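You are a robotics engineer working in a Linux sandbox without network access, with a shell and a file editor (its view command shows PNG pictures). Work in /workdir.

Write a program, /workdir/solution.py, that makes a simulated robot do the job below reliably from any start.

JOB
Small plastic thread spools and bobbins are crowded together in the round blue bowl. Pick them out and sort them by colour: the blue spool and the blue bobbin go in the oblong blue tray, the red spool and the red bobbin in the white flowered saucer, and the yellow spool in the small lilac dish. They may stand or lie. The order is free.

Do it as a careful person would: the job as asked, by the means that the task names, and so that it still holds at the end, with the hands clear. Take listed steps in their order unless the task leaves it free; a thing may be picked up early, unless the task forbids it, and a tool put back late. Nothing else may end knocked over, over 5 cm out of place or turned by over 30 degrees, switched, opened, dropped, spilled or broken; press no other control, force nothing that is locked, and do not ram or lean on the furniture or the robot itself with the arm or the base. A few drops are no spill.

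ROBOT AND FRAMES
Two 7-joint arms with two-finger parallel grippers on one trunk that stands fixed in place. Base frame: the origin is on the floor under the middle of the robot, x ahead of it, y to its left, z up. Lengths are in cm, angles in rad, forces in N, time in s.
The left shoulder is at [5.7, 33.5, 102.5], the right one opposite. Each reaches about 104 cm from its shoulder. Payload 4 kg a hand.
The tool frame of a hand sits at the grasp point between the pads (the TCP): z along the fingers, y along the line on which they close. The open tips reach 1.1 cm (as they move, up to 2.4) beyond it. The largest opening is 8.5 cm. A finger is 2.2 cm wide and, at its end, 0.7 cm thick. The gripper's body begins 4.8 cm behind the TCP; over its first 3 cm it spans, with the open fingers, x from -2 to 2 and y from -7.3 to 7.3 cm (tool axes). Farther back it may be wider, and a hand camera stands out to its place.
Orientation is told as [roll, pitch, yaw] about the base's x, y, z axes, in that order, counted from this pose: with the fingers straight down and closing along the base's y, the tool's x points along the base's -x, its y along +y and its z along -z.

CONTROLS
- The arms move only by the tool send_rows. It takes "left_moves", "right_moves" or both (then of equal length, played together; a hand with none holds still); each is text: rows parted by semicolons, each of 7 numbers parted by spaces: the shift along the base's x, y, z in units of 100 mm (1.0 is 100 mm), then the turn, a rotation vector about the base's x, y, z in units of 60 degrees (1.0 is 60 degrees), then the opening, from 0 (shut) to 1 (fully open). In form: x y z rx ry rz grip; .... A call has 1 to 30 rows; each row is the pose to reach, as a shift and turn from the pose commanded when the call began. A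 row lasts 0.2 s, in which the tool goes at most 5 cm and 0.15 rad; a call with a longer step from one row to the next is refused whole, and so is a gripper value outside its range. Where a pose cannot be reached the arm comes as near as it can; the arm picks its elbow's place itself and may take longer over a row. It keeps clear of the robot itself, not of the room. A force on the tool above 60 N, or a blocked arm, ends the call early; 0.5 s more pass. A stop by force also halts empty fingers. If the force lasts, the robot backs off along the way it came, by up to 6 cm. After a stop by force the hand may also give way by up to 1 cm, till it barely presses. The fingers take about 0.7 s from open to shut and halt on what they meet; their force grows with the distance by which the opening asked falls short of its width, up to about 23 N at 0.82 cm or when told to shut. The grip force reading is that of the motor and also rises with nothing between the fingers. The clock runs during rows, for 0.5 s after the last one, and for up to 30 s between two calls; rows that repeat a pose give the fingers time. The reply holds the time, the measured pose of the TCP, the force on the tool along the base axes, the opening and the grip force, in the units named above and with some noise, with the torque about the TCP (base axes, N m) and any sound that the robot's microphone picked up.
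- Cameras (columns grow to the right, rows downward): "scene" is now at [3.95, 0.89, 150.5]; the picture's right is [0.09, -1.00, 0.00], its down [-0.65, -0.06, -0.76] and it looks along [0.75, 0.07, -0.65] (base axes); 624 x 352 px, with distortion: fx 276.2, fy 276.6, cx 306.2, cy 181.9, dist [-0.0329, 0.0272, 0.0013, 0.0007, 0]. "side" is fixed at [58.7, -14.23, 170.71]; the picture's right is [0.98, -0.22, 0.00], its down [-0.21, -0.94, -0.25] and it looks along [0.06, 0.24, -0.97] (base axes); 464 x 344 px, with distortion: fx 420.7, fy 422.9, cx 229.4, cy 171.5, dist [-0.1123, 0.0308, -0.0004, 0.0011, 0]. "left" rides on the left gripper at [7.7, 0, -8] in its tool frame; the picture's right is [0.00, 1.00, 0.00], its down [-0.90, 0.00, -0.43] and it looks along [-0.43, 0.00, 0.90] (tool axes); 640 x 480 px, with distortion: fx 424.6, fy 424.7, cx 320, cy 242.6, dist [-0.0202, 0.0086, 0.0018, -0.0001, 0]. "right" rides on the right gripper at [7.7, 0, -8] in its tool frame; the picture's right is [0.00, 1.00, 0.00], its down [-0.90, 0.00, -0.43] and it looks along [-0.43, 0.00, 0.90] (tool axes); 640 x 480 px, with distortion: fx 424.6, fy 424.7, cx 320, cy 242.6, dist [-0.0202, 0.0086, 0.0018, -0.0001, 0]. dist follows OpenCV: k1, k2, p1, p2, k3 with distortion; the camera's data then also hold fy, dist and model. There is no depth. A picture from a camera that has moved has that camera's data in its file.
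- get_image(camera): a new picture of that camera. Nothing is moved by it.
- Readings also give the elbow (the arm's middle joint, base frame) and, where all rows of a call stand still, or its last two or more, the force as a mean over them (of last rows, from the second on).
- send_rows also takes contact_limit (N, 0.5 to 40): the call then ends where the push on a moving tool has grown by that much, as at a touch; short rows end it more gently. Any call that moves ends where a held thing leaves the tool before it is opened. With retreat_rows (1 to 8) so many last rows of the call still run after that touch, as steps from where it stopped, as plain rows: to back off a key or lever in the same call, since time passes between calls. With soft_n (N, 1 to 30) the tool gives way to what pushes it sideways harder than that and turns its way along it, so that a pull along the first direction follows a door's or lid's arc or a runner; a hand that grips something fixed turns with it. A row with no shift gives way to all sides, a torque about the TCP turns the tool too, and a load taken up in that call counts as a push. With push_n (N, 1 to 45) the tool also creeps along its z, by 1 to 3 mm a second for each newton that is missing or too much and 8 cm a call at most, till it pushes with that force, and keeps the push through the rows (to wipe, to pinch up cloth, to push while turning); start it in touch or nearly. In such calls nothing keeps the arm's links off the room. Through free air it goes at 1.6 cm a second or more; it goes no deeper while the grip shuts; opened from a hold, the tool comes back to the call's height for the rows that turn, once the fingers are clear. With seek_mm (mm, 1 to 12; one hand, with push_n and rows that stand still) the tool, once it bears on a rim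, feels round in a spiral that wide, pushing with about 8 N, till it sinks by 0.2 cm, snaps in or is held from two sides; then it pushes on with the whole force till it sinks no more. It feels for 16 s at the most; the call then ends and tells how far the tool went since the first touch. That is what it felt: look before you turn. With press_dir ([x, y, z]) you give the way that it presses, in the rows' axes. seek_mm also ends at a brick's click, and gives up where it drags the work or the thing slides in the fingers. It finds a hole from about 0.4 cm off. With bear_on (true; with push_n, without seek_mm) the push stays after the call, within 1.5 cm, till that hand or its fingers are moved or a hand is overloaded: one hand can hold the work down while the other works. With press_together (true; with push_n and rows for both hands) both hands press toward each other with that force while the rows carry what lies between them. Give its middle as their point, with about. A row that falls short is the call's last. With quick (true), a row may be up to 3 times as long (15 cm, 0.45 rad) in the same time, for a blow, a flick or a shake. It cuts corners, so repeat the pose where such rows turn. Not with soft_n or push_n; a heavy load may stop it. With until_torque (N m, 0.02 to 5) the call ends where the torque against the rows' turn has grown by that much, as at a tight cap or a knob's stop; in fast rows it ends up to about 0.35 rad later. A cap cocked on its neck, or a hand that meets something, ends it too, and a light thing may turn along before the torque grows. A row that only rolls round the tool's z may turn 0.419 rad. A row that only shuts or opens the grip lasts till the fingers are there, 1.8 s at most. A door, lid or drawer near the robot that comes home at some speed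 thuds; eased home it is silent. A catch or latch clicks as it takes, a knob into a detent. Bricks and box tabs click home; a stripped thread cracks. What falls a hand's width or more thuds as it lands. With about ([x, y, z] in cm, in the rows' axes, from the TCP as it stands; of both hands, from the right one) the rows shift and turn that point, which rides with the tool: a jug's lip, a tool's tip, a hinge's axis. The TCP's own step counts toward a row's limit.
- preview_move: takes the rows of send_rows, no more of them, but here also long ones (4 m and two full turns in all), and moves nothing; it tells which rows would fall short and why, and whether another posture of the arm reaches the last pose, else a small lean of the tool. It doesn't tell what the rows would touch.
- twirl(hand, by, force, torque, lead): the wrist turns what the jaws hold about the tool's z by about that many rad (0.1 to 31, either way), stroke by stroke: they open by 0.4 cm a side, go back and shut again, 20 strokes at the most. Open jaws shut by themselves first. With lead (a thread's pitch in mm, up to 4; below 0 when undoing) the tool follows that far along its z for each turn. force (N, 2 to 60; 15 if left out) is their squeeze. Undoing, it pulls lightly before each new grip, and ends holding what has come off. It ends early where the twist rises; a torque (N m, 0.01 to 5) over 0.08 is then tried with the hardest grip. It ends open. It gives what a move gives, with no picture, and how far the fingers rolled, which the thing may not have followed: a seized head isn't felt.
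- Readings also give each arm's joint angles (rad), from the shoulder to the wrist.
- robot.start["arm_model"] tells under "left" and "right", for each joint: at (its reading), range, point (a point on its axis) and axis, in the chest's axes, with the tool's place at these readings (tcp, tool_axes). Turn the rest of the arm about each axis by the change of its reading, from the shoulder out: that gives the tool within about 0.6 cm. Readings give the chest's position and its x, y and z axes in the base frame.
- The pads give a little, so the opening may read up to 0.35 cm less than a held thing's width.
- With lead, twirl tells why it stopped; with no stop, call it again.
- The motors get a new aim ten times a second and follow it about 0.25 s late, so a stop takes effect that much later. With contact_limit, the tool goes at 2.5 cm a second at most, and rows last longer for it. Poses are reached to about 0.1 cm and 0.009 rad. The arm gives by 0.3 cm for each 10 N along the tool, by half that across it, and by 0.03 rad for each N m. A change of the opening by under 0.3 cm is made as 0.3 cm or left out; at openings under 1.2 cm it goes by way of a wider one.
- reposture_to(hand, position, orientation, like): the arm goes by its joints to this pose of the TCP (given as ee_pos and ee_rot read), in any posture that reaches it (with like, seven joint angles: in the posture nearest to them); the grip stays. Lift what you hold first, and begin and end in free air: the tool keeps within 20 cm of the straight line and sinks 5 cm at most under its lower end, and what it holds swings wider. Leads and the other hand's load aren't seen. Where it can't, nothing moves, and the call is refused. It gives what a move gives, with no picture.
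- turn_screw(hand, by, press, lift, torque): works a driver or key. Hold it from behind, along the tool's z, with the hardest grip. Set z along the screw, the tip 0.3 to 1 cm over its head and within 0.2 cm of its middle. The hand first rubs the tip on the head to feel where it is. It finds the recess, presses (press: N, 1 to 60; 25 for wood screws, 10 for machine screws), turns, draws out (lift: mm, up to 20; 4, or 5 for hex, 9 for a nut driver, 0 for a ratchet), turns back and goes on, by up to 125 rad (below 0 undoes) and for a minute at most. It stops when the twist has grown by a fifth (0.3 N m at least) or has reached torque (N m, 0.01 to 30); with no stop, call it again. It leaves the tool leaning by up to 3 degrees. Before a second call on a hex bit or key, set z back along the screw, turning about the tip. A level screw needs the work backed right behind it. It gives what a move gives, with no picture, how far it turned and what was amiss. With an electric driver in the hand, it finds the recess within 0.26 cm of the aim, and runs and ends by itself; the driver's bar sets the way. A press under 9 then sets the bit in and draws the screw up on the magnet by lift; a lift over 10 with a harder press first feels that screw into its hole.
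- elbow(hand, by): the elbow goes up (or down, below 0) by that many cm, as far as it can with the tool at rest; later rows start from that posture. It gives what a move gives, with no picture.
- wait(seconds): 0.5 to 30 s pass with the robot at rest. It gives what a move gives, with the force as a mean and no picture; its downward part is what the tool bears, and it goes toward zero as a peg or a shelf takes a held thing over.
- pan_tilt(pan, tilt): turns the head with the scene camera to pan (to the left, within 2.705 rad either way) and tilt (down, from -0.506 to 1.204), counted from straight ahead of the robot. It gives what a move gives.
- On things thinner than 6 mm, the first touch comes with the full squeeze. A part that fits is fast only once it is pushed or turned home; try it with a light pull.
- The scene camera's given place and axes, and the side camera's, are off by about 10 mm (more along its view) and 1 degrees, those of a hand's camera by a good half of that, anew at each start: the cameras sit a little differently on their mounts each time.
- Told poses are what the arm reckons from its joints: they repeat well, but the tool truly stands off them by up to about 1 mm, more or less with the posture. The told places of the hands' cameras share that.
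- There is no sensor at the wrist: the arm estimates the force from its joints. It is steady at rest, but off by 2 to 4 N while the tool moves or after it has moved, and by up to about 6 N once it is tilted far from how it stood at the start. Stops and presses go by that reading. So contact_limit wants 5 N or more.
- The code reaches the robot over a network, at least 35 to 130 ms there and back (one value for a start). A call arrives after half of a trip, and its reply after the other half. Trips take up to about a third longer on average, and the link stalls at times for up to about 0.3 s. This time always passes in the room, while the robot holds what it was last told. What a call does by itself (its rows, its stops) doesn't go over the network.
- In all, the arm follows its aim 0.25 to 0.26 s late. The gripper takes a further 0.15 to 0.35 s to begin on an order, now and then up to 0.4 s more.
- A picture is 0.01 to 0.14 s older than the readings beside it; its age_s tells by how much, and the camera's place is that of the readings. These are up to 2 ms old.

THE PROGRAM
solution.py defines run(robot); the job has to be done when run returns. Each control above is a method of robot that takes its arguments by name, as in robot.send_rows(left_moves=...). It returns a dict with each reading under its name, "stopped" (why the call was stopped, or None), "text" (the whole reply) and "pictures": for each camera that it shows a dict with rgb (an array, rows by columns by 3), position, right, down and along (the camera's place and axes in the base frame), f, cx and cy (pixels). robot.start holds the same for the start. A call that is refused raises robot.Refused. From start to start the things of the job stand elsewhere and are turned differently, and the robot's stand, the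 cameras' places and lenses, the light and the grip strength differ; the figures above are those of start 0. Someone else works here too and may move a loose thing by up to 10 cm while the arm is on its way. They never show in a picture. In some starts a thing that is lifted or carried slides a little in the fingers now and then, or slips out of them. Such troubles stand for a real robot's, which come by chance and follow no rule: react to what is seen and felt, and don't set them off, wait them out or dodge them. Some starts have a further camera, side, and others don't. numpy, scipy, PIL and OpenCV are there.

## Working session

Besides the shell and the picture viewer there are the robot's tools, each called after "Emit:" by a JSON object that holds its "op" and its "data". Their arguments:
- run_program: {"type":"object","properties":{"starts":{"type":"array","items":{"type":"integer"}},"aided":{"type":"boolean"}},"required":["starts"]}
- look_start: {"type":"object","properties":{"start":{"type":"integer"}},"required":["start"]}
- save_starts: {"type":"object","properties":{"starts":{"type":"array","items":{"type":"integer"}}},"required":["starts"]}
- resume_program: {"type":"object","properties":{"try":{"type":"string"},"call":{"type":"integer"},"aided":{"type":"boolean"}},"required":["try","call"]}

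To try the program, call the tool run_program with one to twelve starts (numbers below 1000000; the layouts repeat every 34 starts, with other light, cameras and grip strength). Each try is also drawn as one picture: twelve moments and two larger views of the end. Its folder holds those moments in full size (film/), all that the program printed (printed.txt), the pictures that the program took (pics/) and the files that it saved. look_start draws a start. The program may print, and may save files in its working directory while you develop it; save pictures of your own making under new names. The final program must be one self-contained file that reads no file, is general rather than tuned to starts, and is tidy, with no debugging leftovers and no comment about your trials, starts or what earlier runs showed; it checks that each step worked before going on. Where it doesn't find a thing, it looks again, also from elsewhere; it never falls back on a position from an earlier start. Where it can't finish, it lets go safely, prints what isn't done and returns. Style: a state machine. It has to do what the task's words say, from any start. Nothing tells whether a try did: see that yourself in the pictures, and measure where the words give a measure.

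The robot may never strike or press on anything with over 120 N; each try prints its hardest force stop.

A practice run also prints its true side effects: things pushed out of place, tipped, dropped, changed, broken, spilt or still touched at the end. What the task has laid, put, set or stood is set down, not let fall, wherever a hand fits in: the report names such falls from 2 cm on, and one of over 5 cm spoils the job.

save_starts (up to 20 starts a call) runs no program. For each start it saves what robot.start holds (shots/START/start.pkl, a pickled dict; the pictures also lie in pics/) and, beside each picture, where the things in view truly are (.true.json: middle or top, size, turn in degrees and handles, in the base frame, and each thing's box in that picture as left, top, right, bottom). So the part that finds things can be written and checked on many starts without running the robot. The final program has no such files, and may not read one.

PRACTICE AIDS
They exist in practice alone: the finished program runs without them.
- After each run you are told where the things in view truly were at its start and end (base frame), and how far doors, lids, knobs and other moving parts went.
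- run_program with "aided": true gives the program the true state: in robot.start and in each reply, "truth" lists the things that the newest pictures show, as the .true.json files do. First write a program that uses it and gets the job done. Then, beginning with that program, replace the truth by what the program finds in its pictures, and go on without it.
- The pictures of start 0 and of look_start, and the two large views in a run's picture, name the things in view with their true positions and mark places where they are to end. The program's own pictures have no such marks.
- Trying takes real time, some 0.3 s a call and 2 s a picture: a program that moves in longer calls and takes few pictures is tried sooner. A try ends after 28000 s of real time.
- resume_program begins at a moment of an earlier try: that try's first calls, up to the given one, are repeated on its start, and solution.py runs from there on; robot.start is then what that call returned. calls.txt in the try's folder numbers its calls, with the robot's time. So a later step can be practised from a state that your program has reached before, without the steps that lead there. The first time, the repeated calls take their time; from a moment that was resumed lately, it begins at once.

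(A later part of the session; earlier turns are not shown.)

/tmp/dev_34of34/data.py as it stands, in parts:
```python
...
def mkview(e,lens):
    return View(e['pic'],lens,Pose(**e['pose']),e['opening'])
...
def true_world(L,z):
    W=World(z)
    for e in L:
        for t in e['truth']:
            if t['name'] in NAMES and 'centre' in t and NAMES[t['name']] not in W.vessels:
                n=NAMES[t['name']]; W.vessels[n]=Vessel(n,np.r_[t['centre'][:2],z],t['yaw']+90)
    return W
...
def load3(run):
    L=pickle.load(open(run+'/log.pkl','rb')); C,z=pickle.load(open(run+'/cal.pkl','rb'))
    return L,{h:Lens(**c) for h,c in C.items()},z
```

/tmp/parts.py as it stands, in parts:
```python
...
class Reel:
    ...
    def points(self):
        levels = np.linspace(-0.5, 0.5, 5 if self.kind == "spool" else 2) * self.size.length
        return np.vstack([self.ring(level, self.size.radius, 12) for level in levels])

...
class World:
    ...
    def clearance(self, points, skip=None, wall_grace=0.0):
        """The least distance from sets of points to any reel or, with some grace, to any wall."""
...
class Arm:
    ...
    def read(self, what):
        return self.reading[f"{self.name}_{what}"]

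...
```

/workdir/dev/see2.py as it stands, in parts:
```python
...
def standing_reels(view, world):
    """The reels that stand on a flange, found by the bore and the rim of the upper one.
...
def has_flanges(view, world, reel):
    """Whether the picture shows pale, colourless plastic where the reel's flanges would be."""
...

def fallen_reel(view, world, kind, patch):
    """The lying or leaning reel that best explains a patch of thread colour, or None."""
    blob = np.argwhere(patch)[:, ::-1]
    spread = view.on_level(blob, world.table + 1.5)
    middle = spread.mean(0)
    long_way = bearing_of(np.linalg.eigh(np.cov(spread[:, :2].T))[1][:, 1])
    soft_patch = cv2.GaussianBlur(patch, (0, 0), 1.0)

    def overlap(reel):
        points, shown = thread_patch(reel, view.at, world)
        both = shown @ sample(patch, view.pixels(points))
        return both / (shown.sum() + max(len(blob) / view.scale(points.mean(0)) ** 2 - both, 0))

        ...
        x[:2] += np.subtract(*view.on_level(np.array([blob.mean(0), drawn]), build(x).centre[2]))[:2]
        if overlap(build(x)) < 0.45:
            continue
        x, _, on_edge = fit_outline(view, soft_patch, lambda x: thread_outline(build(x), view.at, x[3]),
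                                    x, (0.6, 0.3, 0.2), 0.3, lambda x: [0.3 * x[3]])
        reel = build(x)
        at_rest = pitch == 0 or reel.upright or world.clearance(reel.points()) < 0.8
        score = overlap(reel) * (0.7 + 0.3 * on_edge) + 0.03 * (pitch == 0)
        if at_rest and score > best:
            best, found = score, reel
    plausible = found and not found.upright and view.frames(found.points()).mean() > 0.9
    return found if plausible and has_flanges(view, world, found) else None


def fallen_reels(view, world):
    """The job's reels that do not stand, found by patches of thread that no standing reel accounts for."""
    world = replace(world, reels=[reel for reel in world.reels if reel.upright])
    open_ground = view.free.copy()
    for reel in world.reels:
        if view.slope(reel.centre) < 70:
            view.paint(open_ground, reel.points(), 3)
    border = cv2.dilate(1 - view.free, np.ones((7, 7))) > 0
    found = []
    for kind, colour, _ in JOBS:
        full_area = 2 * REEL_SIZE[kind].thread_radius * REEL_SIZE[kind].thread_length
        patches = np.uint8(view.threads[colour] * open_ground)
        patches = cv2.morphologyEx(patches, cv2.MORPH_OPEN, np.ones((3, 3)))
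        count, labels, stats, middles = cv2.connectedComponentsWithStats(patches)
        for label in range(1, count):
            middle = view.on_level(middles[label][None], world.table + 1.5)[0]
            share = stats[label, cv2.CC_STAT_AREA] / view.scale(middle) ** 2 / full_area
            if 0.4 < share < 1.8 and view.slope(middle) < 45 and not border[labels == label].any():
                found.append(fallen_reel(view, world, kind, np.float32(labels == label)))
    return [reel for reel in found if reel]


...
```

```bash
cd /workdir; cat dev/devlog.py dev/drop.py; cat /tmp/tr.sh /tmp/show.py; /tmp/tr.sh runs/028_start91 1 1000 260 | awk '/DROP/{f=1} f' | head -120
```

```text
# ---- development only
import pickle, time, traceback
LOG = []; TRACE = []; STATE = ['']
def run(robot):
    class Proxy:
        def __getattr__(s, n):
            f = getattr(robot, n)
            if n in ('send_rows', 'reposture_to'):
                def g(**k):
                    r = f(**k); h = k.get('hand') or ('left' if 'left_moves' in k else 'right')
                    snd = [l for l in r['text'].split('\n') if not l.startswith(('left', 'right', 'chest', 'head', 'time', 'stopped'))]
                    TRACE.append(f"    {r['time']:.1f} {n[:4]} {h} pos {r[h+'_ee_pos']} open {r[h+'_opening']} F {r[h+'_wrist_force']} q {np.round(r[h+'_joint angles'],1).tolist()} {(r['stopped'] or '')[:150]} {snd or ''}")
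                    return r
                return g
            if n == 'get_image':
                def g(**k):
                    r = f(**k); a = S.arms[k['camera']]; p = dict(r['pictures'][k['camera']])
                    P = a.measured_pose()
                    LOG.append(dict(hand=a.name, tag=STATE[0], pic=p, truth=r.get('truth'), pose=dict(at=P.at, bearing=P.bearing, lean=P.lean, roll=P.roll),
                                    opening=a.read('opening'), time=a.reading['time'], held=S.held and (S.held.kind, S.held.centre, S.held.axis)))
                    TRACE.append(f"    pic {len(LOG)-1}")
                    return r
                return g
            return f
    S = Sorter(Proxy())
    def wrapstate(name):
        f = getattr(S, name)
        def g():
            STATE[0] = name; t = time.process_time(); TRACE.append(f"{name} {S.job and tuple(S.job)} {S.arm and S.arm.name}")
            r = (HOOK and HOOK(S, name)) or f()
            if name in ('survey', 'inspect', 'search', 'approach', 'hover', 'verify', 'check', 'lift', 'carry', 'recover', 'look_again'):
                TRACE.append('      W ' + ' | '.join(f"{x.kind[0]} {x.colour} {x.centre.round(1).tolist()}" + ('' if x.axis[2] == 1 else f" ax{x.axis.round(2).tolist()}") for x in S.world.reels))
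                TRACE.append('      V ' + ' | '.join(f"{n} {v.foot.round(2).tolist()} {v.yaw:.0f}" for n, v in S.world.vessels.items()))
            if name == 'hover' and S.grip: TRACE.append(f"      G {S.grip.pose.at.round(2)} b{S.grip.pose.bearing:.0f} l{S.grip.pose.lean:.0f} r{S.grip.pose.roll:.0f} o{S.grip.opening:.1f} c{S.grip.clearance:.2f}")
            if name == 'carry' and S.release: TRACE.append(f"      R {S.release.pose.at.round(2)} b{S.release.pose.bearing:.0f} l{S.release.pose.lean:.0f} o{S.release.opening:.1f} c{S.release.clearance:.2f}")
            if S.held: TRACE.append(f"      H {S.held.centre.round(2)} {S.held.axis.round(2)} { {k: round(v) for k, v in S.held.votes.items() if v > 1} }")
            TRACE.append(f"      cpu {time.process_time()-t:.1f}")
            return r
        setattr(S, name, g)
    for n in 'survey choose inspect search approach hover descend grasp lift carry look_again set_down put_back recover verify check'.split(): wrapstate(n)
    try: S.run()
    except Exception: print(traceback.format_exc()[-900:])
    open('trace.txt', 'w').write('\n'.join(TRACE))
    pickle.dump(LOG, open('log.pkl', 'wb'))
    pickle.dump(({h: a.lens.__dict__ for h, a in S.arms.items()}, S.world.table), open('cal.pkl', 'wb'))
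HOOK = None


RNG = []
def HOOK(S, name):
    if not RNG:
        RNG.append(np.random.default_rng(int(abs(S.robot.start['left_ee_pos'][0] * 1e4 + S.robot.start['right_ee_pos'][1] * 100)) + SALT))
        RNG.append([JOBS[i] for i in RNG[0].choice(5, NDROP, replace=False, p=[.25, .25, .2, .15, .15])])
    if name == 'carry' and S.job in RNG[1] and S.job[2] in S.world.vessels:
        rng = RNG[0]; RNG[1].remove(S.job); arm = S.arm
        rel = arm.planner.release(S.held, S.world.vessels[S.job[2]], arm.pose, S.grip.pose.at, False)
        t = rng.choice([0.0, rng.uniform(0, .3), rng.uniform(0, 1), rng.uniform(0, 1)])
        h = arm.planner.carry_height(arm.pose, rel.pose, S.held)
        p = arm.pose.toward(rel.pose, t).at_height(h)
        arm.follow([arm.pose.at_height(h), replace(p, lean=p.lean + rng.uniform(0, 8), roll=rng.uniform(-8, 8))], step=2.0, rest=1)
        arm.set_opening(S.held.width + 1.0)
        arm.rise()
        arm.set_opening(0.0)
        TRACE.append(f'DROP {S.job} t={t:.2f}'); print('drop', S.job[:2], round(t, 2))
        return S.recover
SALT = 1; NDROP = 2
#!/bin/bash
# brief trace: tr.sh run from to
grep -v -e cpu $1/trace.txt | sed -e 's/ q \[[^]]*\]//' -e "s/the force on the tool changed by as much as was asked.*/CONTACT/" -e "s/[(),']//g" | awk '{ if ($1=="W"||$1=="V") { if (last[$1]==$0) next; last[$1]=$0 } print }' | cut -c1-${4:-190} | sed -n "${2:-1},${3:-1000}p"
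exec(open('/workdir/dev/data.py').read())
ims=[]
for a in sys.argv[1:]:
    run,i=a.split(':'); L,lens,z=load3('/workdir/runs/'+run); e=L[int(i)]; v=mkview(e,lens[e['hand']]); W=true_world(L,z)
    if e['held']: v.paint(v.free,Reel(*e['held']).out_of_hand(v.tool).points(),14)
    S=standing_reels(v,W); W.reels=list(S); F=fallen_reels(v,W)
    im=np.clip(v.rgb*(0.6+0.4*v.free[...,None]),0,255).astype(np.uint8)
    for r in S:
        for p in v.pixels(face_outline(r,r.size.radius)[0]): cv2.circle(im,tuple(map(int,p)),1,(255,0,255),-1)
    for r in F:
        for p in v.pixels(thread_outline(r,v.at)[0]): cv2.circle(im,tuple(map(int,p)),1,(0,255,0),-1)
    cv2.putText(im,a,(5,20),0,.6,(255,255,0),2); ims.append(im)
while len(ims)%3: ims.append(ims[0]*0)
cv2.imwrite('/tmp/v/m.png',np.vstack([np.hstack(ims[i:i+3]) for i in range(0,len(ims),3)])[...,::-1])
DROP Jobkind=spool colour=yellow vessel=dish t=0.00
      R [73.89 21.41 80.76] b-10 l25 o3.9 c1.75
      H [-0.55 -0.    1.75] [-0.5  -0.    0.87] {yellow: 40}
recover spool yellow dish right
    147.7 send right pos [73.05 -1.81 91.58] open 8.53 F [-0.7 -1.5 -2.5]  
    pic 23
      W b None [71.6 -1.9 76.0] | b red [71.6 1.3 76.0] | s green [87.6 9.7 77.7] | s blue [81.4 -23.2 77.9] | s red [74.1 21.2 78.3] | s yellow [77.6 0.7 77.9] ax[-0.84 0.06 -0.54]
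      V bowl [74.02 -0.3 75.0] 0 | saucer [74.17 19.48 75.0] 0 | dish [87.08 -5.36 75.0] 0 | tray [79.69 -21.41 75.0] 135
choose spool yellow dish right
approach spool yellow dish right
    150.5 send right pos [74.32 -0.76 90.0] open 8.53 F [-1.7 -2.0 -1.6]  
    pic 24
      W b None [71.5 -1.9 76.0] | b red [71.5 1.3 76.0] | s green [87.6 9.7 77.7] | s blue [81.4 -23.2 77.9] | s red [74.1 21.2 78.3]
      V bowl [74.0 -0.28 75.0] 0 | saucer [74.17 19.48 75.0] 0 | dish [87.05 -5.35 75.0] 0 | tray [79.69 -21.41 75.0] 135
choose spool yellow dish right
search spool yellow dish right
    153.2 send right pos [71.06 -2.31 94.5] open 8.53 F [-1.4 -0.3 0.1]  
    pic 25
      W b None [71.6 -1.9 76.0] | b red [71.6 1.3 76.0] | s green [87.6 9.7 77.7] | s blue [81.4 -23.2 77.9] | s red [74.1 21.2 78.3] | s yellow [77.6 0.8 77.9] ax[-0.84 0.05 -0.54]
      V bowl [74.04 -0.28 75.0] 0 | saucer [74.17 19.48 75.0] 0 | dish [87.08 -5.34 75.0] 0 | tray [79.69 -21.41 75.0] 135
choose spool yellow dish right
approach spool yellow dish right
    156.3 send right pos [74.36 -0.78 92.48] open 8.53 F [-1.1 0.2 -0.6]  
    pic 26
      W b None [71.5 -1.9 76.0] | b red [71.5 1.3 76.0] | s green [87.6 9.7 77.7] | s blue [81.4 -23.2 77.9] | s red [74.1 21.2 78.3]
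      V bowl [74.02 -0.28 75.0] 0 | saucer [74.17 19.48 75.0] 0 | dish [87.07 -5.35 75.0] 0 | tray [79.69 -21.41 75.0] 135
choose spool yellow dish right
search spool yellow dish right
    159.1 send right pos [71.1 -2.32 94.54] open 8.53 F [-1.3 -0.9 -1.0]  
    pic 27
      W b None [71.5 -1.9 76.0] | b red [71.5 1.3 76.0] | s green [87.6 9.7 77.7] | s blue [81.4 -23.2 77.9] | s red [74.1 21.2 78.3] | s yellow [77.6 0.7 77.9] ax[-0.84 0.05 -0.54]
      V bowl [74.01 -0.29 75.0] 0 | saucer [74.17 19.48 75.0] 0 | dish [87.06 -5.35 75.0] 0 | tray [79.69 -21.41 75.0] 135
choose spool yellow dish right
approach spool yellow dish right
    162.3 send right pos [74.31 -0.82 87.51] open 8.53 F [-1.2 -0.6 -1.2]  
    pic 28
      W b None [71.5 -1.9 76.0] | b red [71.5 1.3 76.0] | s green [87.6 9.7 77.7] | s blue [81.4 -23.2 77.9] | s red [74.1 21.2 78.3]
      V bowl [73.99 -0.29 75.0] 0 | saucer [74.17 19.48 75.0] 0 | dish [87.04 -5.35 75.0] 0 | tray [79.69 -21.41 75.0] 135
choose spool yellow dish right
search spool yellow dish right
    165.2 send right pos [71.08 -2.28 94.56] open 8.53 F [-1.9 -0.7 -1.4]  
    pic 29
      W b None [71.6 -1.9 76.0] | b red [71.5 1.3 76.0] | s green [87.6 9.7 77.7] | s blue [81.4 -23.2 77.9] | s red [74.1 21.2 78.3] | s yellow [77.6 0.8 77.9] ax[-0.84 0.05 -0.54]
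      V bowl [74.02 -0.27 75.0] 0 | saucer [74.17 19.48 75.0] 0 | dish [87.07 -5.34 75.0] 0 | tray [79.69 -21.41 75.0] 135
choose spool yellow dish right
approach spool yellow dish right
    168.2 send right pos [74.34 -0.82 89.96] open 8.53 F [-2.8 0.5 -1.7]  
    pic 30
      W b None [71.5 -1.9 76.0] | b red [71.5 1.3 76.0] | s green [87.6 9.7 77.7] | s blue [81.4 -23.2 77.9] | s red [74.1 21.2 78.3]
      V bowl [74.01 -0.3 75.0] 0 | saucer [74.17 19.48 75.0] 0 | dish [87.06 -5.36 75.0] 0 | tray [79.69 -21.41 75.0] 135
choose spool yellow dish right
search spool yellow dish right
    171.0 send right pos [71.13 -2.33 94.54] open 8.53 F [-1.0 0.1 -1.8]  
    pic 31
      W b None [71.5 -1.9 76.0] | b red [71.5 1.3 76.0] | s green [87.6 9.7 77.7] | s blue [81.4 -23.2 77.9] | s red [74.1 21.2 78.3] | s yellow [77.6 0.7 77.9] ax[-0.84 0.05 -0.54]
      V bowl [74.01 -0.28 75.0] 0 | saucer [74.17 19.48 75.0] 0 | dish [87.07 -5.35 75.0] 0 | tray [79.69 -21.41 75.0] 135
choose spool yellow dish right
approach spool yellow dish right
    174.1 send right pos [74.33 -0.78 92.48] open 8.53 F [-1.4 -2.2 -1.2]  
    pic 32
      W b None [71.5 -1.9 76.0] | b red [71.5 1.3 76.0] | s green [87.6 9.7 77.7] | s blue [81.4 -23.2 77.9] | s red [74.1 21.2 78.3]
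      V bowl [74.02 -0.27 75.0] 0 | saucer [74.17 19.48 75.0] 0 | dish [87.06 -5.34 75.0] 0 | tray [79.69 -21.41 75.0] 135
choose spool yellow dish right
search spool yellow dish right
    176.9 send right pos [71.07 -2.34 94.51] open 8.53 F [-2.2 0.3 -2.3]  
    pic 33
      W b None [71.5 -1.9 76.0] | b red [71.5 1.3 76.0] | s green [87.6 9.7 77.7] | s blue [81.4 -23.2 77.9] | s red [74.1 21.2 78.3] | s yellow [77.6 0.7 77.9] ax[-0.84 0.06 -0.54]
      V bowl [74.01 -0.29 75.0] 0 | saucer [74.17 19.48 75.0] 0 | dish [87.07 -5.35 75.0] 0 | tray [79.69 -21.41 75.0] 135
choose spool yellow dish right
approach spool yellow dish right
    180.3 send right pos [74.28 -0.83 87.49] open 8.53 F [-1.9 -0.3 0.1]  
    pic 34
      W b None [71.5 -1.9 76.0] | b red [71.5 1.3 76.0] | s green [87.6 9.7 77.7] | s blue [81.4 -23.2 77.9] | s red [74.1 21.2 78.3]
      V bowl [74.02 -0.3 75.0] 0 | saucer [74.17 19.48 75.0] 0 | dish [87.07 -5.36 75.0] 0 | tray [79.69 -21.41 75.0] 135
choose spool yellow dish right
    191.6 send right pos [48.01 -41.9 103.01] open 8.53 F [-0.6 -0.3 0.0]  
approach bobbin red saucer left
    196.1 send left pos [68.27 2.99 87.48] open 8.53 F [1.3 -1.5 0.8]  
    pic 35
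      W b None [71.5 -1.9 76.0] | b red [71.6 1.3 76.0] | s green [87.6 9.7 77.7] | s blue [81.4 -23.2 77.9] | s red [74.1 21.2 78.3] | s yellow [77.7 0.7 77.9] ax[-0.84 0.06 -0.54]
      V bowl [74.04 -0.32 75.0] 0 | saucer [74.17 19.48 75.0] 0 | dish [87.07 -5.36 75.0] 0 | tray [79.69 -21.41 75.0] 135
hover bobbin red saucer left
    203.4 send left pos [71.56 1.63 84.46] open 2.56 F [-0.5 0.7 -0.6]  
    pic 36
      W b None [71.6 -1.9 76.0] | b red [71.6 1.3 76.0] | s green [87.6 9.7 77.7] | s blue [81.4 -23.2 77.9] | s red [74.1 21.2 78.3] | s yellow [77.7 0.8 77.9] ax[-0.84 0.03 -0.54]
      V bowl [74.09 -0.28 75.0] 0 | saucer [74.17 19.48 75.0] 0 | dish [87.07 -5.36 75.0] 0 | tray [79.69 -21.41 75.0] 135
      G [71.61  1.55 78.18] b-60 l10 r0 o2.6 c0.30
descend bobbin red saucer left
    207.7 send left pos [71.58 1.61 78.17] open 2.56 F [-1.2 -0.3 0.6]  
grasp bobbin red saucer left
    209.3 send left pos [71.58 1.62 78.15] open 1.96 F [-1.3 -0.3 0.7]  
      H [-0.15  0.    2.19] [-0.17  0.    0.98] {red: 40}
lift bobbin red saucer left
    210.9 send left pos [71.58 1.66 82.31] open 1.96 F [-0.7 -1.3 -0.4]  
    pic 37
      W b None [71.6 -1.9 76.0] | s green [87.6 9.7 77.7] | s blue [81.4 -23.2 77.9] | s red [74.1 21.2 78.3] | s yellow [77.7 0.8 77.9] ax[-0.84 0.02 -0.54]
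      V bowl [74.08 -0.29 75.0] 0 | saucer [74.17 19.48 75.0] 0 | dish [87.07 -5.36 75.0] 0 | tray [79.69 -21.41 75.0] 135
      H [-0.15  0.    2.19] [-0.17  0.    0.98] {red: 525}
carry bobbin red saucer left
    215.4 send left pos [74.11 17.58 82.36] open 1.96 F [-0.6 -0.9 0.4]  
    pic 38
      R [74.18 17.51 78.52] b-88 l2 o3.2 c0.73
      H [-0.15  0.    2.19] [-0.17  0.    0.98] {red: 938}
set_down bobbin red saucer left
    217.6 send left pos [74.18 17.62 79.45] open 1.96 F [-1.8 -0.6 1.0]  
    219.9 send left pos [74.19 17.61 78.51] open 1.96 F [-1.0 -1.0 1.6] stopped in row 9 left hand: CONTACT
    221.5 send left pos [74.19 17.6 78.51] open 3.25 F [-0.8 -1.3 1.0]  
    222.9 send left pos [74.11 17.56 84.54] open 3.25 F [-0.9 0.1 -0.3]  
verify bobbin red saucer left
    226.4 send left pos [70.65 18.52 87.54] open 8.53 F [-1.4 -0.6 0.9]  
    pic 39
      W b None [71.6 -1.9 76.0] | s green [87.6 9.7 77.7] | s blue [81.4 -23.2 77.9] | s red [74.2 21.3 78.3] | s yellow [77.7 0.8 77.9] ax[-0.84 0.02 -0.54] | b red [74.2 17.5 76.2]
      V bowl [74.08 -0.29 75.0] 0 | saucer [74.18 19.47 75.0] 0 | dish [87.07 -5.36 75.0] 0 | tray [79.69 -21.41 75.0] 135
choose bobbin red saucer left
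inspect bobbin red saucer left
    229.0 send left pos [72.84 9.93 87.4] open 8.53 F [-1.0 0.3 0.3]  
    pic 40
      W b None [71.6 -1.9 76.0] | s green [87.6 9.7 77.7] | s blue [81.4 -23.2 77.9] | s red [74.2 21.3 78.3] | s yellow [77.7 0.5 77.9] ax[-0.84 0.07 -0.54] | b red [74.2 17.5 76.2]
choose bobbin red saucer left
    235.1 send left pos [47.91 42.07 102.98] open 8.53 F [-0.8 -0.6 0.9]  
```

```bash
cd /workdir; python3 /tmp/show.py 028_start91:23 028_start91:24 028_start91:26 028_start91:28 028_start91:35 028_start91:36; /tmp/tr.sh runs/028_start95 1 1000 260 | awk '/DROP/{f=1} f' | grep -v "^      V" | cut -c1-230 | head -110
```

```text
DROP Jobkind=spool colour=red vessel=saucer t=0.40
      R [ 71.19 -27.78  80.35] b5 l5 o3.9 c0.80
      H [-0.3   0.    2.47] [-0.17 -0.    0.98] {red: 4237}
recover spool red saucer left
    126.1 send left pos [65.66 7.53 91.46] open 8.48 F [0.3 1.7 -0.9]  
    pic 18
      W s yellow [71.5 -5.2 78.1] | b None [66.4 -6.8 75.9] | b red [66.3 -3.6 75.9] | s green [82.4 4.8 77.7] | s blue [71.2 -27.7 77.9] | s red [66.3 3.1 76.2] ax[-0.71 -0.71 0.0]
choose spool red saucer left
    146.8 send left pos [47.96 42.01 103.05] open 8.48 F [0.5 0.0 -0.8]  
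approach spool yellow dish right
    150.4 send right pos [68.23 -6.63 87.46] open 8.53 F [1.9 0.6 0.7]  
    pic 19
      W s yellow [71.6 -5.2 78.1] | b None [66.4 -6.8 75.9] | b red [66.4 -3.6 75.9] | s green [82.4 4.8 77.7] | s blue [71.2 -27.7 77.9] | s red [66.3 3.1 76.2] ax[-0.71 -0.71 0.0]
hover spool yellow dish right
    152.9 send right pos [71.38 -5.12 84.41] open 4.2 F [2.0 -2.2 0.4]  
    pic 20
      W s yellow [71.6 -5.1 78.1] | b blue [66.5 -6.7 75.9] | b red [66.5 -3.5 75.9] | s green [82.4 4.8 77.7] | s blue [71.2 -27.7 77.9] | s red [66.3 3.1 76.2] ax[-0.71 -0.71 0.0]
      G [71.41 -5.15 79.92] b-0 l15 r0 o4.2 c1.04
descend spool yellow dish right
    155.7 send right pos [71.38 -5.13 79.91] open 4.2 F [0.1 -0.8 4.6]  
grasp spool yellow dish right
    157.6 send right pos [71.38 -5.14 79.95] open 2.69 F [0.0 -0.8 4.6]  
      H [-0.28 -0.    1.86] [-0.26  0.    0.97] {yellow: 40}
lift spool yellow dish right
    159.2 send right pos [71.38 -5.16 84.09] open 2.69 F [1.6 0.4 -0.3]  
    pic 21
      W b blue [66.5 -6.7 75.9] | b red [66.5 -3.5 75.9] | s green [82.4 4.8 77.7] | s blue [71.2 -27.7 77.9] | s red [66.3 3.1 76.2] ax[-0.71 -0.71 0.0]
      H [-0.28 -0.    1.86] [-0.26  0.    0.97] {yellow: 3787}
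carry spool yellow dish right
    162.2 send right pos [81.1 -14.79 84.08] open 2.69 F [0.3 0.1 2.1]  
    pic 22
      R [ 81.14 -14.73  79.92] b14 l15 o3.4 c0.79
      H [-0.28 -0.    1.86] [-0.26  0.    0.97] {yellow: 5288}
set_down spool yellow dish right
    164.5 send right pos [81.12 -14.67 80.97] open 2.69 F [1.1 0.2 2.2]  
    167.2 send right pos [81.19 -14.69 79.95] open 2.69 F [1.3 0.5 1.7] stopped in row 10 right hand: CONTACT
    168.8 send right pos [81.09 -14.67 79.94] open 3.36 F [1.1 0.6 1.1]  
    170.2 send right pos [81.08 -14.78 84.34] open 3.36 F [2.1 1.3 -0.2]  
verify spool yellow dish right
    171.7 send right pos [77.83 -15.5 87.42] open 8.53 F [1.1 -1.6 1.7]  
    pic 23
      W b blue [66.5 -6.7 75.9] | b red [66.5 -3.5 75.9] | s green [82.4 4.8 77.7] | s blue [71.2 -27.7 77.9] | s red [66.3 3.1 76.2] ax[-0.71 -0.71 0.0] | s yellow [81.3 -14.5 78.1]
choose spool yellow dish right
    194.8 send right pos [48.0 -42.0 103.01] open 8.53 F [0.4 0.7 2.0]  
approach bobbin red saucer left
    198.6 send left pos [63.46 -1.72 87.42] open 8.48 F [0.6 0.6 -2.3]  
    pic 24
      W b blue [66.4 -6.8 75.9] | b red [66.4 -3.6 75.9] | s green [82.4 4.8 77.7] | s blue [71.2 -27.7 77.9] | s red [66.3 3.1 76.2] ax[0.71 0.7 0.0] | s yellow [81.3 -14.5 78.1]
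hover bobbin red saucer left
    204.8 send left pos [66.43 -3.55 84.41] open 2.6 F [1.3 -0.3 -1.7]  
    pic 25
      G [66.43 -3.48 78.02] b-60 l5 r0 o2.6 c0.31
descend bobbin red saucer left
    208.4 send left pos [66.47 -3.48 78.05] open 2.6 F [-0.2 1.5 -1.2]  
grasp bobbin red saucer left
    210.0 send left pos [66.47 -3.49 78.1] open 1.95 F [-0.2 1.5 -0.9]  
      H [-0.07  0.    2.12] [-0.09 -0.    1.  ] {red: 40}
lift bobbin red saucer left
    211.7 send left pos [66.46 -3.49 82.22] open 1.95 F [-0.5 0.3 -1.6]  
    pic 26
      W b blue [66.4 -6.8 75.9] | s green [82.4 4.8 77.7] | s blue [71.2 -27.7 77.9] | s red [66.3 3.1 76.2] ax[0.71 0.7 0.0] | s yellow [81.3 -14.5 78.1]
      H [-0.07  0.    2.12] [-0.09 -0.    1.  ] {red: 546}
carry bobbin red saucer left
    213.8 send left pos [66.68 -0.72 82.18] open 1.95 F [1.5 0.4 -1.7]  
    215.4 send left pos [66.69 -0.72 82.2] open 3.04 F [1.5 0.3 -1.6]  
    216.4 send left pos [66.65 -0.69 84.43] open 3.04 F [0.0 0.1 -1.9]  
    218.2 send left pos [66.74 -0.7 84.42] open 0.0 F [-0.4 0.4 -1.0]  
DROP Jobkind=bobbin colour=red vessel=saucer t=0.13
      R [ 81.14 -14.73  79.92] b14 l15 o3.4 c0.79
      H [-0.07  0.    2.12] [-0.09 -0.    1.  ] {red: 546}
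recover bobbin red saucer left
    220.3 send left pos [63.54 1.06 91.51] open 8.53 F [1.4 0.1 -3.3]  
    pic 27
      W b blue [66.4 -6.9 75.9] | s green [82.4 4.8 77.7] | s blue [71.2 -27.7 77.9] | s red [66.3 3.1 76.2] ax[0.7 0.72 0.0] | s yellow [81.3 -14.5 78.1] | b None [67.1 -1.9 75.9]
choose bobbin red saucer left
inspect bobbin red saucer left
    236.7 send left pos [59.07 -7.43 88.6] open 8.53 F [-0.4 2.0 -1.1]  
    pic 28
      W b blue [66.4 -6.8 75.9] | s green [82.4 4.8 77.7] | s blue [71.2 -27.7 77.9] | s red [66.3 3.1 76.2] ax[0.7 0.72 0.0] | s yellow [81.3 -14.5 78.1] | b red [67.1 -1.8 75.9]
choose bobbin red saucer left
approach bobbin red saucer left
    256.1 send left pos [63.99 -0.02 89.96] open 8.53 F [-0.3 0.3 -1.9]  
    pic 29
      W b blue [66.3 -6.8 75.9] | s green [82.4 4.8 77.7] | s blue [71.2 -27.7 77.9] | s red [66.3 3.1 76.2] ax[0.71 0.71 0.0] | s yellow [81.3 -14.5 78.1] | b red [67.1 -1.9 75.9]
hover bobbin red saucer left
    262.3 send left pos [67.3 -2.28 84.39] open 2.92 F [-0.4 -0.1 -0.8]  
    pic 30
      W b blue [66.4 -6.8 75.9] | s green [82.4 4.8 77.7] | s blue [71.2 -27.7 77.9] | s red [66.3 3.1 76.2] ax[0.71 0.71 0.0] | s yellow [81.3 -14.5 78.1] | b red [67.1 -1.9 75.9]
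      G [67.31 -2.31 78.09] b-60 l10 r0 o2.9 c0.58
descend bobbin red saucer left
    265.9 send left pos [67.35 -2.29 78.12] open 2.92 F [-0.2 0.2 -2.0]  
grasp bobbin red saucer left
    267.5 send left pos [67.36 -2.29 78.15] open 1.89 F [0.0 0.3 -1.7]  
      H [-0.84  0.    2.07] [-0.17 -0.    0.98] {red: 40}
lift bobbin red saucer left
    269.1 send left pos [67.31 -2.34 82.2] open 1.89 F [0.3 1.0 -0.9]  
    pic 31
      W b blue [66.4 -6.8 75.9] | s green [82.4 4.8 77.7] | s blue [71.2 -27.7 77.9] | s red [66.3 3.1 76.2] ax[0.71 0.71 0.0] | s yellow [81.3 -14.5 78.1]
      H [-0.84  0.    2.07] [-0.17 -0.    0.98] {red: 389}
carry bobbin red saucer left
    273.4 send left pos [68.75 20.03 82.24] open 1.89 F [-0.8 -0.2 -1.0]  
    pic 32
      R [68.78 20.02 78.29] b-87 l10 o3.2 c1.02
      H [-0.84  0.    2.07] [-0.17 -0.    0.98] {red: 779}
set_down bobbin red saucer left
    275.8 send left pos [68.74 20.01 79.26] open 1.89 F [1.8 0.5 0.6]  
    278.2 send left pos [68.82 19.99 78.41] open 1.89 F [0.3 0.6 0.1] stopped in row 9 left hand: CONTACT
    279.8 send left pos [68.82 19.99 78.41] open 3.19 F [0.4 0.5 -0.4]  
    281.2 send left pos [68.78 20.04 84.38] open 3.19 F [0.4 -0.5 -2.0]  
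verify bobbin red saucer left
```

View /tmp/v/m.png

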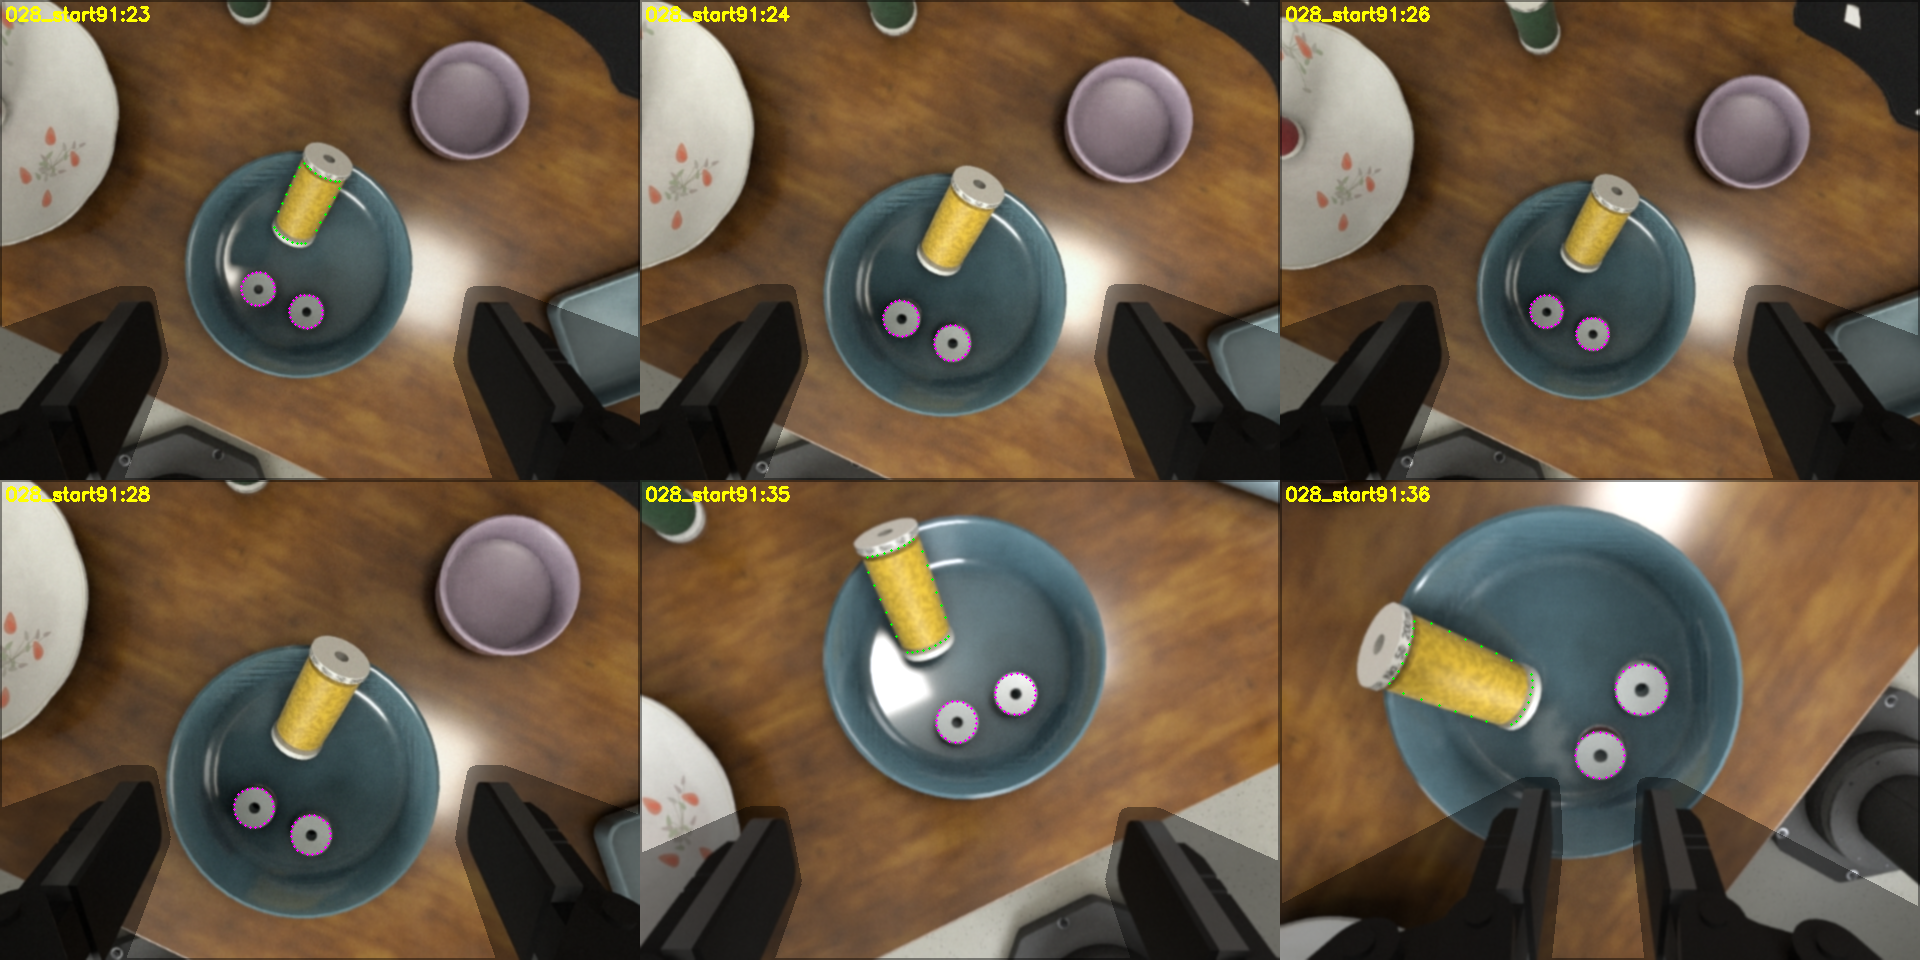

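```bash
cd /workdir; cat dev/data.py; cat > /tmp/dbg91.py <<'EOF'
exec(open('/workdir/dev/data.py').read())
import re
src=open('/workdir/dev/see2.py').read()
i=src.index('def fallen_reel(view'); j=src.index('def fallen_reels(')
s=src[i:j].replace("        if at_rest and score > best:", "        print('   ',kind,turn,round(math.degrees(pitch)),reel.centre.round(1),reel.axis.round(2),'ov',round(overlap(reel),2),'edge',round(on_edge,2),'score',round(score,2),'rest',at_rest, round(float(world.clearance(reel.points())),2), 'flanges', has_flanges(view,world,reel))\n        if at_rest and score > best:")
exec(s)
for a in sys.argv[1:]:
    run,i=a.split(':'); L,lens,z=load3('/workdir/runs/'+run); e=L[int(i)]; v=mkview(e,lens[e['hand']]); W=true_world(L,z)
    print(a, [t for t in (e['truth'] or []) if 'spool3' in str(t)][:1])
    S=standing_reels(v,W); W.reels=list(S); F=fallen_reels(v,W)
    print([(r.centre.round(1), r.axis.round(2)) for r in F])
EOF
python3 /tmp/dbg91.py 028_start91:23 028_start91:24 028_start91:28
```

```text
import pickle,os,sys,glob,time
src=''.join(open('/workdir/dev/'+f).read() for f in os.environ.get('PARTS','core.py see1.py see2.py plan.py job.py').split() if os.path.exists('/workdir/dev/'+f))
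open('/tmp/parts.py','w').write(src)
exec(compile(src,'/tmp/parts.py','exec'))
np.set_printoptions(precision=2,suppress=True,linewidth=200)
NAMES={'button bowl':'bowl','flowered saucer':'saucer','lilac dish':'dish','bobbin tray':'tray'}
def mkview(e,lens):
    return View(e['pic'],lens,Pose(**e['pose']),e['opening'])
def load(run,redo=False):
    L=pickle.load(open(run+'/log.pkl','rb')); f='/tmp/'+os.path.basename(run)+'.cal2'
    if redo or not os.path.exists(f):
        lens={h:Lens() for h in HANDS}; t=time.time()
        vs=[mkview(e,lens[e['hand']]) for e in L if e['tag'] in('survey','cal')]
        z0=table_height(vs[0],vs[1]); t1=time.time()-t
        z=calibrate(vs,np.array([68,0,z0]))
        print(run,round(z0,1),z and round(z,2),[(np.degrees(l.mount[:3]),l.mount[3:],l.gain) for l in lens.values()],round(t1,1),round(time.time()-t-t1,1))
        pickle.dump(({h:l.__dict__ for h,l in lens.items()},z),open(f,'wb'))
    C,z=pickle.load(open(f,'rb'))
    return L,{h:Lens(**c) for h,c in C.items()},z
def true_world(L,z):
    W=World(z)
    for e in L:
        for t in e['truth']:
            if t['name'] in NAMES and 'centre' in t and NAMES[t['name']] not in W.vessels:
                n=NAMES[t['name']]; W.vessels[n]=Vessel(n,np.r_[t['centre'][:2],z],t['yaw']+90)
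    return W
def true_reels(e): return [(t['name'].split()[1],np.array(t['centre']),t) for t in e['truth'] if t['name'] in('thread spool','wound bobbin') and 'centre' in t]
def load3(run):
    L=pickle.load(open(run+'/log.pkl','rb')); C,z=pickle.load(open(run+'/cal.pkl','rb'))
    return L,{h:Lens(**c) for h,c in C.items()},z
028_start91:23 []
    spool 0 0 [77.7  0.8 76.6] [-1.    0.01  0.  ] ov 0.85 edge 0.63 score 0.79 rest True -0.25 flanges True
    spool 0 -17 [77.2  0.8 77.4] [-0.96  0.04 -0.29] ov 0.82 edge 0.63 score 0.73 rest True -0.35 flanges True
    spool 0 17 [77.2  0.8 77.4] [-0.96 -0.02  0.29] ov 0.84 edge 0.5 score 0.72 rest True -0.6 flanges True
    spool 0 -33 [77.6  0.7 77.9] [-0.84  0.06 -0.54] ov 0.89 edge 0.7 score 0.81 rest True 0.16 flanges True
    spool 0 33 [76.6  0.8 77.9] [-0.84  0.04  0.54] ov 0.85 edge 0.57 score 0.74 rest True -0.16 flanges True
    spool 0 -48 [77.7  0.7 78.3] [-0.67  0.06 -0.74] ov 0.87 edge 0.7 score 0.79 rest True 0.34 flanges False
    spool 0 48 [76.8  0.7 78.3] [-0.67 -0.02  0.74] ov 0.73 edge 0.57 score 0.64 rest True -0.25 flanges False
    spool 90 17 [77.3  1.3 77.4] [-0.03 -0.96  0.29] ov 0.42 edge 0.47 score 0.36 rest True -0.5 flanges True
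    spool 90 -33 [77.2  0.5 77.9] [ 0.04 -0.84 -0.54] ov 0.44 edge 0.43 score 0.37 rest True 0.43 flanges True
    spool 90 33 [77.3  0.7 77.9] [-0.03 -0.84  0.54] ov 0.5 edge 0.47 score 0.42 rest True -0.25 flanges True
    spool 90 -48 [77.3  1.  78.3] [ 0.03 -0.67 -0.74] ov 0.54 edge 0.5 score 0.46 rest True 0.57 flanges True
    spool 90 48 [77.2  0.  78.3] [ 0.   -0.67  0.74] ov 0.65 edge 0.47 score 0.55 rest True 0.32 flanges True
[(array([77.6,  0.7, 77.9]), array([-0.84,  0.06, -0.54]))]
028_start91:24 []
    spool 0 0 [77.6  0.8 76.6] [-1.    0.05  0.  ] ov 0.78 edge 0.63 score 0.72 rest True -0.21 flanges True
    spool 0 -17 [77.1  0.8 77.4] [-0.95  0.06 -0.29] ov 0.78 edge 0.63 score 0.7 rest True -0.43 flanges True
    spool 0 17 [77.2  0.8 77.4] [-0.95  0.06  0.29] ov 0.79 edge 0.5 score 0.67 rest True -0.65 flanges True
    spool 0 -33 [77.5  0.7 77.9] [-0.84  0.07 -0.54] ov 0.84 edge 0.7 score 0.77 rest True 0.2 flanges True
    spool 0 33 [76.7  0.8 77.9] [-0.84  0.02  0.54] ov 0.84 edge 0.47 score 0.71 rest True -0.25 flanges True
    spool 0 -48 [77.7  0.7 78.3] [-0.67  0.06 -0.74] ov 0.86 edge 0.7 score 0.78 rest True 0.39 flanges False
    spool 0 48 [76.6  0.8 78.3] [-0.67 -0.03  0.74] ov 0.79 edge 0.47 score 0.66 rest True -0.05 flanges False
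    spool 90 -17 [77.3  0.9 77.4] [-0.05 -0.95 -0.29] ov 0.47 edge 0.0 score 0.33 rest True -0.29 flanges True
    spool 90 17 [77.3  0.6 77.4] [-0.05 -0.95  0.29] ov 0.5 edge 0.0 score 0.35 rest True -0.4 flanges True
    spool 90 -33 [77.2  0.6 77.9] [-0.   -0.84 -0.54] ov 0.46 edge 0.47 score 0.39 rest True 0.62 flanges True
    spool 90 33 [77.2  0.9 77.9] [-0.05 -0.84  0.54] ov 0.5 edge 0.43 score 0.41 rest True -0.3 flanges True
    spool 90 -48 [77.2  1.2 78.3] [-0.08 -0.66 -0.74] ov 0.61 edge 0.43 score 0.5 rest False 0.81 flanges True
    spool 90 48 [77.1  0.3 78.3] [-0.03 -0.67  0.74] ov 0.63 edge 0.47 score 0.53 rest True 0.27 flanges True
[]
028_start91:28 []
    spool 0 0 [77.6  0.8 76.6] [-1.    0.03  0.  ] ov 0.77 edge 0.63 score 0.72 rest True -0.25 flanges True
    spool 0 -17 [77.1  0.8 77.4] [-0.95  0.07 -0.29] ov 0.78 edge 0.63 score 0.69 rest True -0.43 flanges True
    spool 0 17 [77.2  0.8 77.4] [-0.95  0.11  0.29] ov 0.79 edge 0.47 score 0.66 rest True -0.65 flanges True
    spool 0 -33 [77.5  0.8 77.9] [-0.84  0.06 -0.54] ov 0.83 edge 0.7 score 0.76 rest True 0.2 flanges True
    spool 0 33 [76.7  0.8 77.9] [-0.84 -0.06  0.54] ov 0.84 edge 0.5 score 0.71 rest True -0.22 flanges True
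    spool 0 -48 [78.1  0.7 78.3] [-0.67  0.05 -0.74] ov 0.89 edge 0.7 score 0.81 rest True 0.15 flanges False
    spool 0 48 [76.6  0.9 78.3] [-0.66  0.11  0.74] ov 0.78 edge 0.43 score 0.65 rest True 0.05 flanges False
    spool 90 -17 [77.3  0.9 77.4] [-0.05 -0.95 -0.29] ov 0.47 edge 0.0 score 0.33 rest True -0.34 flanges True
    spool 90 17 [77.3  0.6 77.4] [-0.05 -0.95  0.29] ov 0.5 edge 0.0 score 0.35 rest True -0.4 flanges True
    spool 90 -33 [77.2  0.5 77.9] [-0.05 -0.84 -0.54] ov 0.45 edge 0.43 score 0.38 rest True 0.58 flanges True
    spool 90 33 [77.2  0.8 77.9] [-0.19 -0.82  0.54] ov 0.51 edge 0.4 score 0.42 rest True -0.49 flanges True
    spool 90 -48 [77.2  1.1 78.3] [-0.03 -0.67 -0.74] ov 0.6 edge 0.5 score 0.51 rest True 0.72 flanges True
    spool 90 48 [77.1  0.2 78.3] [ 0.03 -0.67  0.74] ov 0.61 edge 0.4 score 0.5 rest True 0.32 flanges True
[]
```

```bash
cd /workdir; /tmp/tr.sh runs/028_start95 1 1000 260 | awk '/DROP/{f=1} f' | cut -c1-200 | sed -n '125,260p' | grep -v "^      W" | head -110; python3 /tmp/show.py 028_start95:18 028_start95:24 028_start95:27
```

```text
    303.1 send left pos [47.92 42.08 103.03] open 8.53 F [0.8 0.2 -0.5]  
approach bobbin blue tray right
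    307.3 send right pos [62.99 -8.29 87.42] open 8.53 F [0.2 0.0 1.6]  
    pic 34
      V bowl [68.9 -5.16 74.91] 0 | dish [81.3 -14.66 74.91] 0 | tray [73.23 -26.94 74.91] 20 | saucer [68.87 18.67 74.91] 0
hover bobbin blue tray right
    311.8 send right pos [66.28 -6.85 84.36] open 2.83 F [-0.2 0.3 0.6]  
    pic 35
      V bowl [68.87 -5.17 74.91] 0 | dish [81.3 -14.66 74.91] 0 | tray [73.23 -26.94 74.91] 20 | saucer [68.87 18.67 74.91] 0
      G [66.3  -6.83 78.02] b30 l5 r-0 o2.9 c0.58
descend bobbin blue tray right
    315.8 send right pos [66.24 -6.86 78.03] open 2.83 F [2.7 -1.1 2.9]  
grasp bobbin blue tray right
    317.6 send right pos [66.23 -6.86 78.02] open 1.95 F [2.7 -1.1 3.0]  
      H [-0.07 -0.    2.12] [-0.09  0.    1.  ] {blue: 40}
lift bobbin blue tray right
    319.3 send right pos [66.2 -6.86 82.08] open 1.95 F [0.7 1.5 1.4]  
    pic 36
      H [-0.07 -0.    2.12] [-0.09  0.    1.  ] {blue: 404}
carry bobbin blue tray right
    323.5 send right pos [75.08 -26.28 82.13] open 1.95 F [0.6 -0.4 3.2]  
    pic 37
      R [ 75.19 -26.24  77.82] b21 l5 o2.7 c0.70
      H [-0.07 -0.    2.12] [-0.09  0.    1.  ] {blue: 561}
set_down bobbin blue tray right
    325.8 send right pos [75.14 -26.25 78.75] open 1.95 F [0.3 0.3 2.6]  
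    328.2 send right pos [75.23 -26.26 78.01] open 1.95 F [0.5 1.4 1.5] stopped in row 9 right hand: CONTACT
    329.9 send right pos [75.14 -26.24 78.01] open 2.73 F [-1.0 0.6 2.3]  
    331.5 send right pos [75.14 -26.28 84.44] open 2.73 F [1.4 0.2 2.8]  
verify bobbin blue tray right
    333.4 send right pos [71.6 -26.63 87.37] open 8.53 F [4.1 1.7 1.5]  
    pic 38
      V bowl [68.87 -5.17 74.91] 0 | dish [81.29 -14.66 74.91] 0 | tray [73.21 -26.96 74.91] 20 | saucer [68.87 18.67 74.91] 0
choose bobbin blue tray right
    349.7 send right pos [47.85 -42.06 103.01] open 8.53 F [1.2 -1.2 0.2]  
approach spool red saucer left
    353.4 send left pos [63.04 4.8 89.89] open 8.53 F [0.8 1.0 -2.0]  
    pic 39
      V bowl [68.86 -5.21 74.91] 0 | dish [81.29 -14.66 74.91] 0 | tray [73.21 -26.96 74.91] 20 | saucer [68.87 18.67 74.91] 0
hover spool red saucer left
    367.6 send left pos [66.12 3.23 84.4] open 3.57 F [-0.6 0.2 -1.3]  
    pic 40
      G [66.23  3.24 77.5 ] b45 l0 r-0 o3.6 c-0.20
descend spool red saucer left
    371.5 send left pos [66.22 3.27 79.9] open 3.57 F [-0.8 0.4 -0.5] stopped in row 10 left hand: CONTACT
    373.0 send left pos [66.21 3.27 84.44] open 3.57 F [-0.7 -0.4 -1.1]  
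choose spool red saucer left
approach spool red saucer left
    391.0 send left pos [63.12 4.72 92.46] open 8.48 F [1.6 0.5 -1.9]  
    pic 41
      V bowl [68.91 -5.24 74.91] 0 | dish [81.29 -14.66 74.91] 0 | tray [73.21 -26.96 74.91] 20 | saucer [68.87 18.67 74.91] 0
hover spool red saucer left
    406.7 send left pos [66.25 3.29 84.36] open 3.63 F [0.0 1.2 0.1]  
    pic 42
      G [66.32  3.31 77.59] b45 l-5 r-0 o3.6 c-0.15
descend spool red saucer left
    410.6 send left pos [66.3 3.38 80.26] open 3.59 F [-0.6 3.3 0.4] stopped in row 11 left hand: CONTACT
    411.9 send left pos [66.25 3.34 84.45] open 3.63 F [-0.5 0.7 -2.0]  
choose spool red saucer left
approach spool red saucer left
    429.0 send left pos [63.11 4.6 87.46] open 8.48 F [0.2 0.2 -2.0]  
    pic 43
      V bowl [68.93 -5.26 74.91] 0 | dish [81.29 -14.66 74.91] 0 | tray [73.21 -26.96 74.91] 20 | saucer [68.87 18.67 74.91] 0
hover spool red saucer left
    444.9 send left pos [66.21 3.2 84.39] open 3.57 F [-0.3 1.0 -1.1]  
    pic 44
      G [66.28  3.3  77.59] b45 l-5 r-0 o3.6 c-0.15
descend spool red saucer left
    448.8 send left pos [66.29 3.21 80.34] open 3.57 F [-1.9 1.3 0.1] stopped in row 10 left hand: CONTACT
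    450.0 send left pos [66.21 3.22 84.3] open 3.57 F [0.1 0.2 -2.6]  
choose spool red saucer left
approach spool red saucer left
    467.9 send left pos [63.13 4.73 89.91] open 8.53 F [0.6 0.3 -2.4]  
    pic 45
      V bowl [68.94 -5.27 74.91] 0 | dish [81.29 -14.66 74.91] 0 | tray [73.21 -26.96 74.91] 20 | saucer [68.87 18.67 74.91] 0
hover spool red saucer left
    483.6 send left pos [65.77 3.1 84.35] open 3.63 F [0.3 1.1 -2.4]  
    pic 46
      G [65.8   3.13 77.99] b45 l15 r-10 o3.6 c-0.10
descend spool red saucer left
    487.5 send left pos [65.79 3.1 79.49] open 3.63 F [-0.8 1.6 -0.9] stopped in row 11 left hand: CONTACT
    488.9 send left pos [65.77 3.17 84.42] open 3.63 F [0.7 2.4 -1.0]  
choose spool red saucer left
approach spool red saucer left
    505.6 send left pos [63.09 4.78 92.4] open 8.53 F [0.6 1.7 -2.4]  
    pic 47
      V bowl [68.99 -5.32 74.91] 0 | dish [81.29 -14.66 74.91] 0 | tray [73.21 -26.96 74.91] 20 | saucer [68.87 18.67 74.91] 0
hover spool red saucer left
    521.6 send left pos [65.92 3.3 84.37] open 3.57 F [0.5 2.0 -1.8]  
    pic 48
      G [65.89  3.26 77.94] b45 l10 r-10 o3.6 c-0.10
descend spool red saucer left
    525.4 send left pos [65.86 3.26 79.43] open 3.57 F [0.1 1.1 -0.7] stopped in row 11 left hand: CONTACT
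    526.9 send left pos [65.85 3.29 84.38] open 3.57 F [2.0 1.1 -3.7]  
choose spool red saucer left
approach spool red saucer left
    544.7 send left pos [63.19 4.78 87.44] open 8.48 F [1.0 1.2 -2.1]  
    pic 49
      V bowl [69.0 -5.35 74.91] 0 | dish [81.29 -14.66 74.91] 0 | tray [73.21 -26.96 74.91] 20 | saucer [68.87 18.67 74.91] 0
hover spool red saucer left
    561.4 send left pos [66.11 3.33 84.43] open 4.16 F [-1.1 1.4 -0.7]  
    pic 50
      G [66.14  3.31 77.5 ] b45 l0 r-0 o4.2 c-0.15
descend spool red saucer left
    565.5 send left pos [66.17 3.35 79.84] open 4.16 F [1.1 1.0 -0.4] stopped in row 10 left hand: CONTACT
    566.9 send left pos [66.13 3.33 84.38] open 4.16 F [-1.0 0.2 -1.3]  
choose spool red saucer left
check spool red saucer left
    570.3 send left pos [47.93 42.04 102.93] open 4.16 F [-0.8 0.5 -2.0]  
    573.2 send right pos [67.51 -28.09 87.36] open 8.53 F [2.2 -1.1 2.1]  
```

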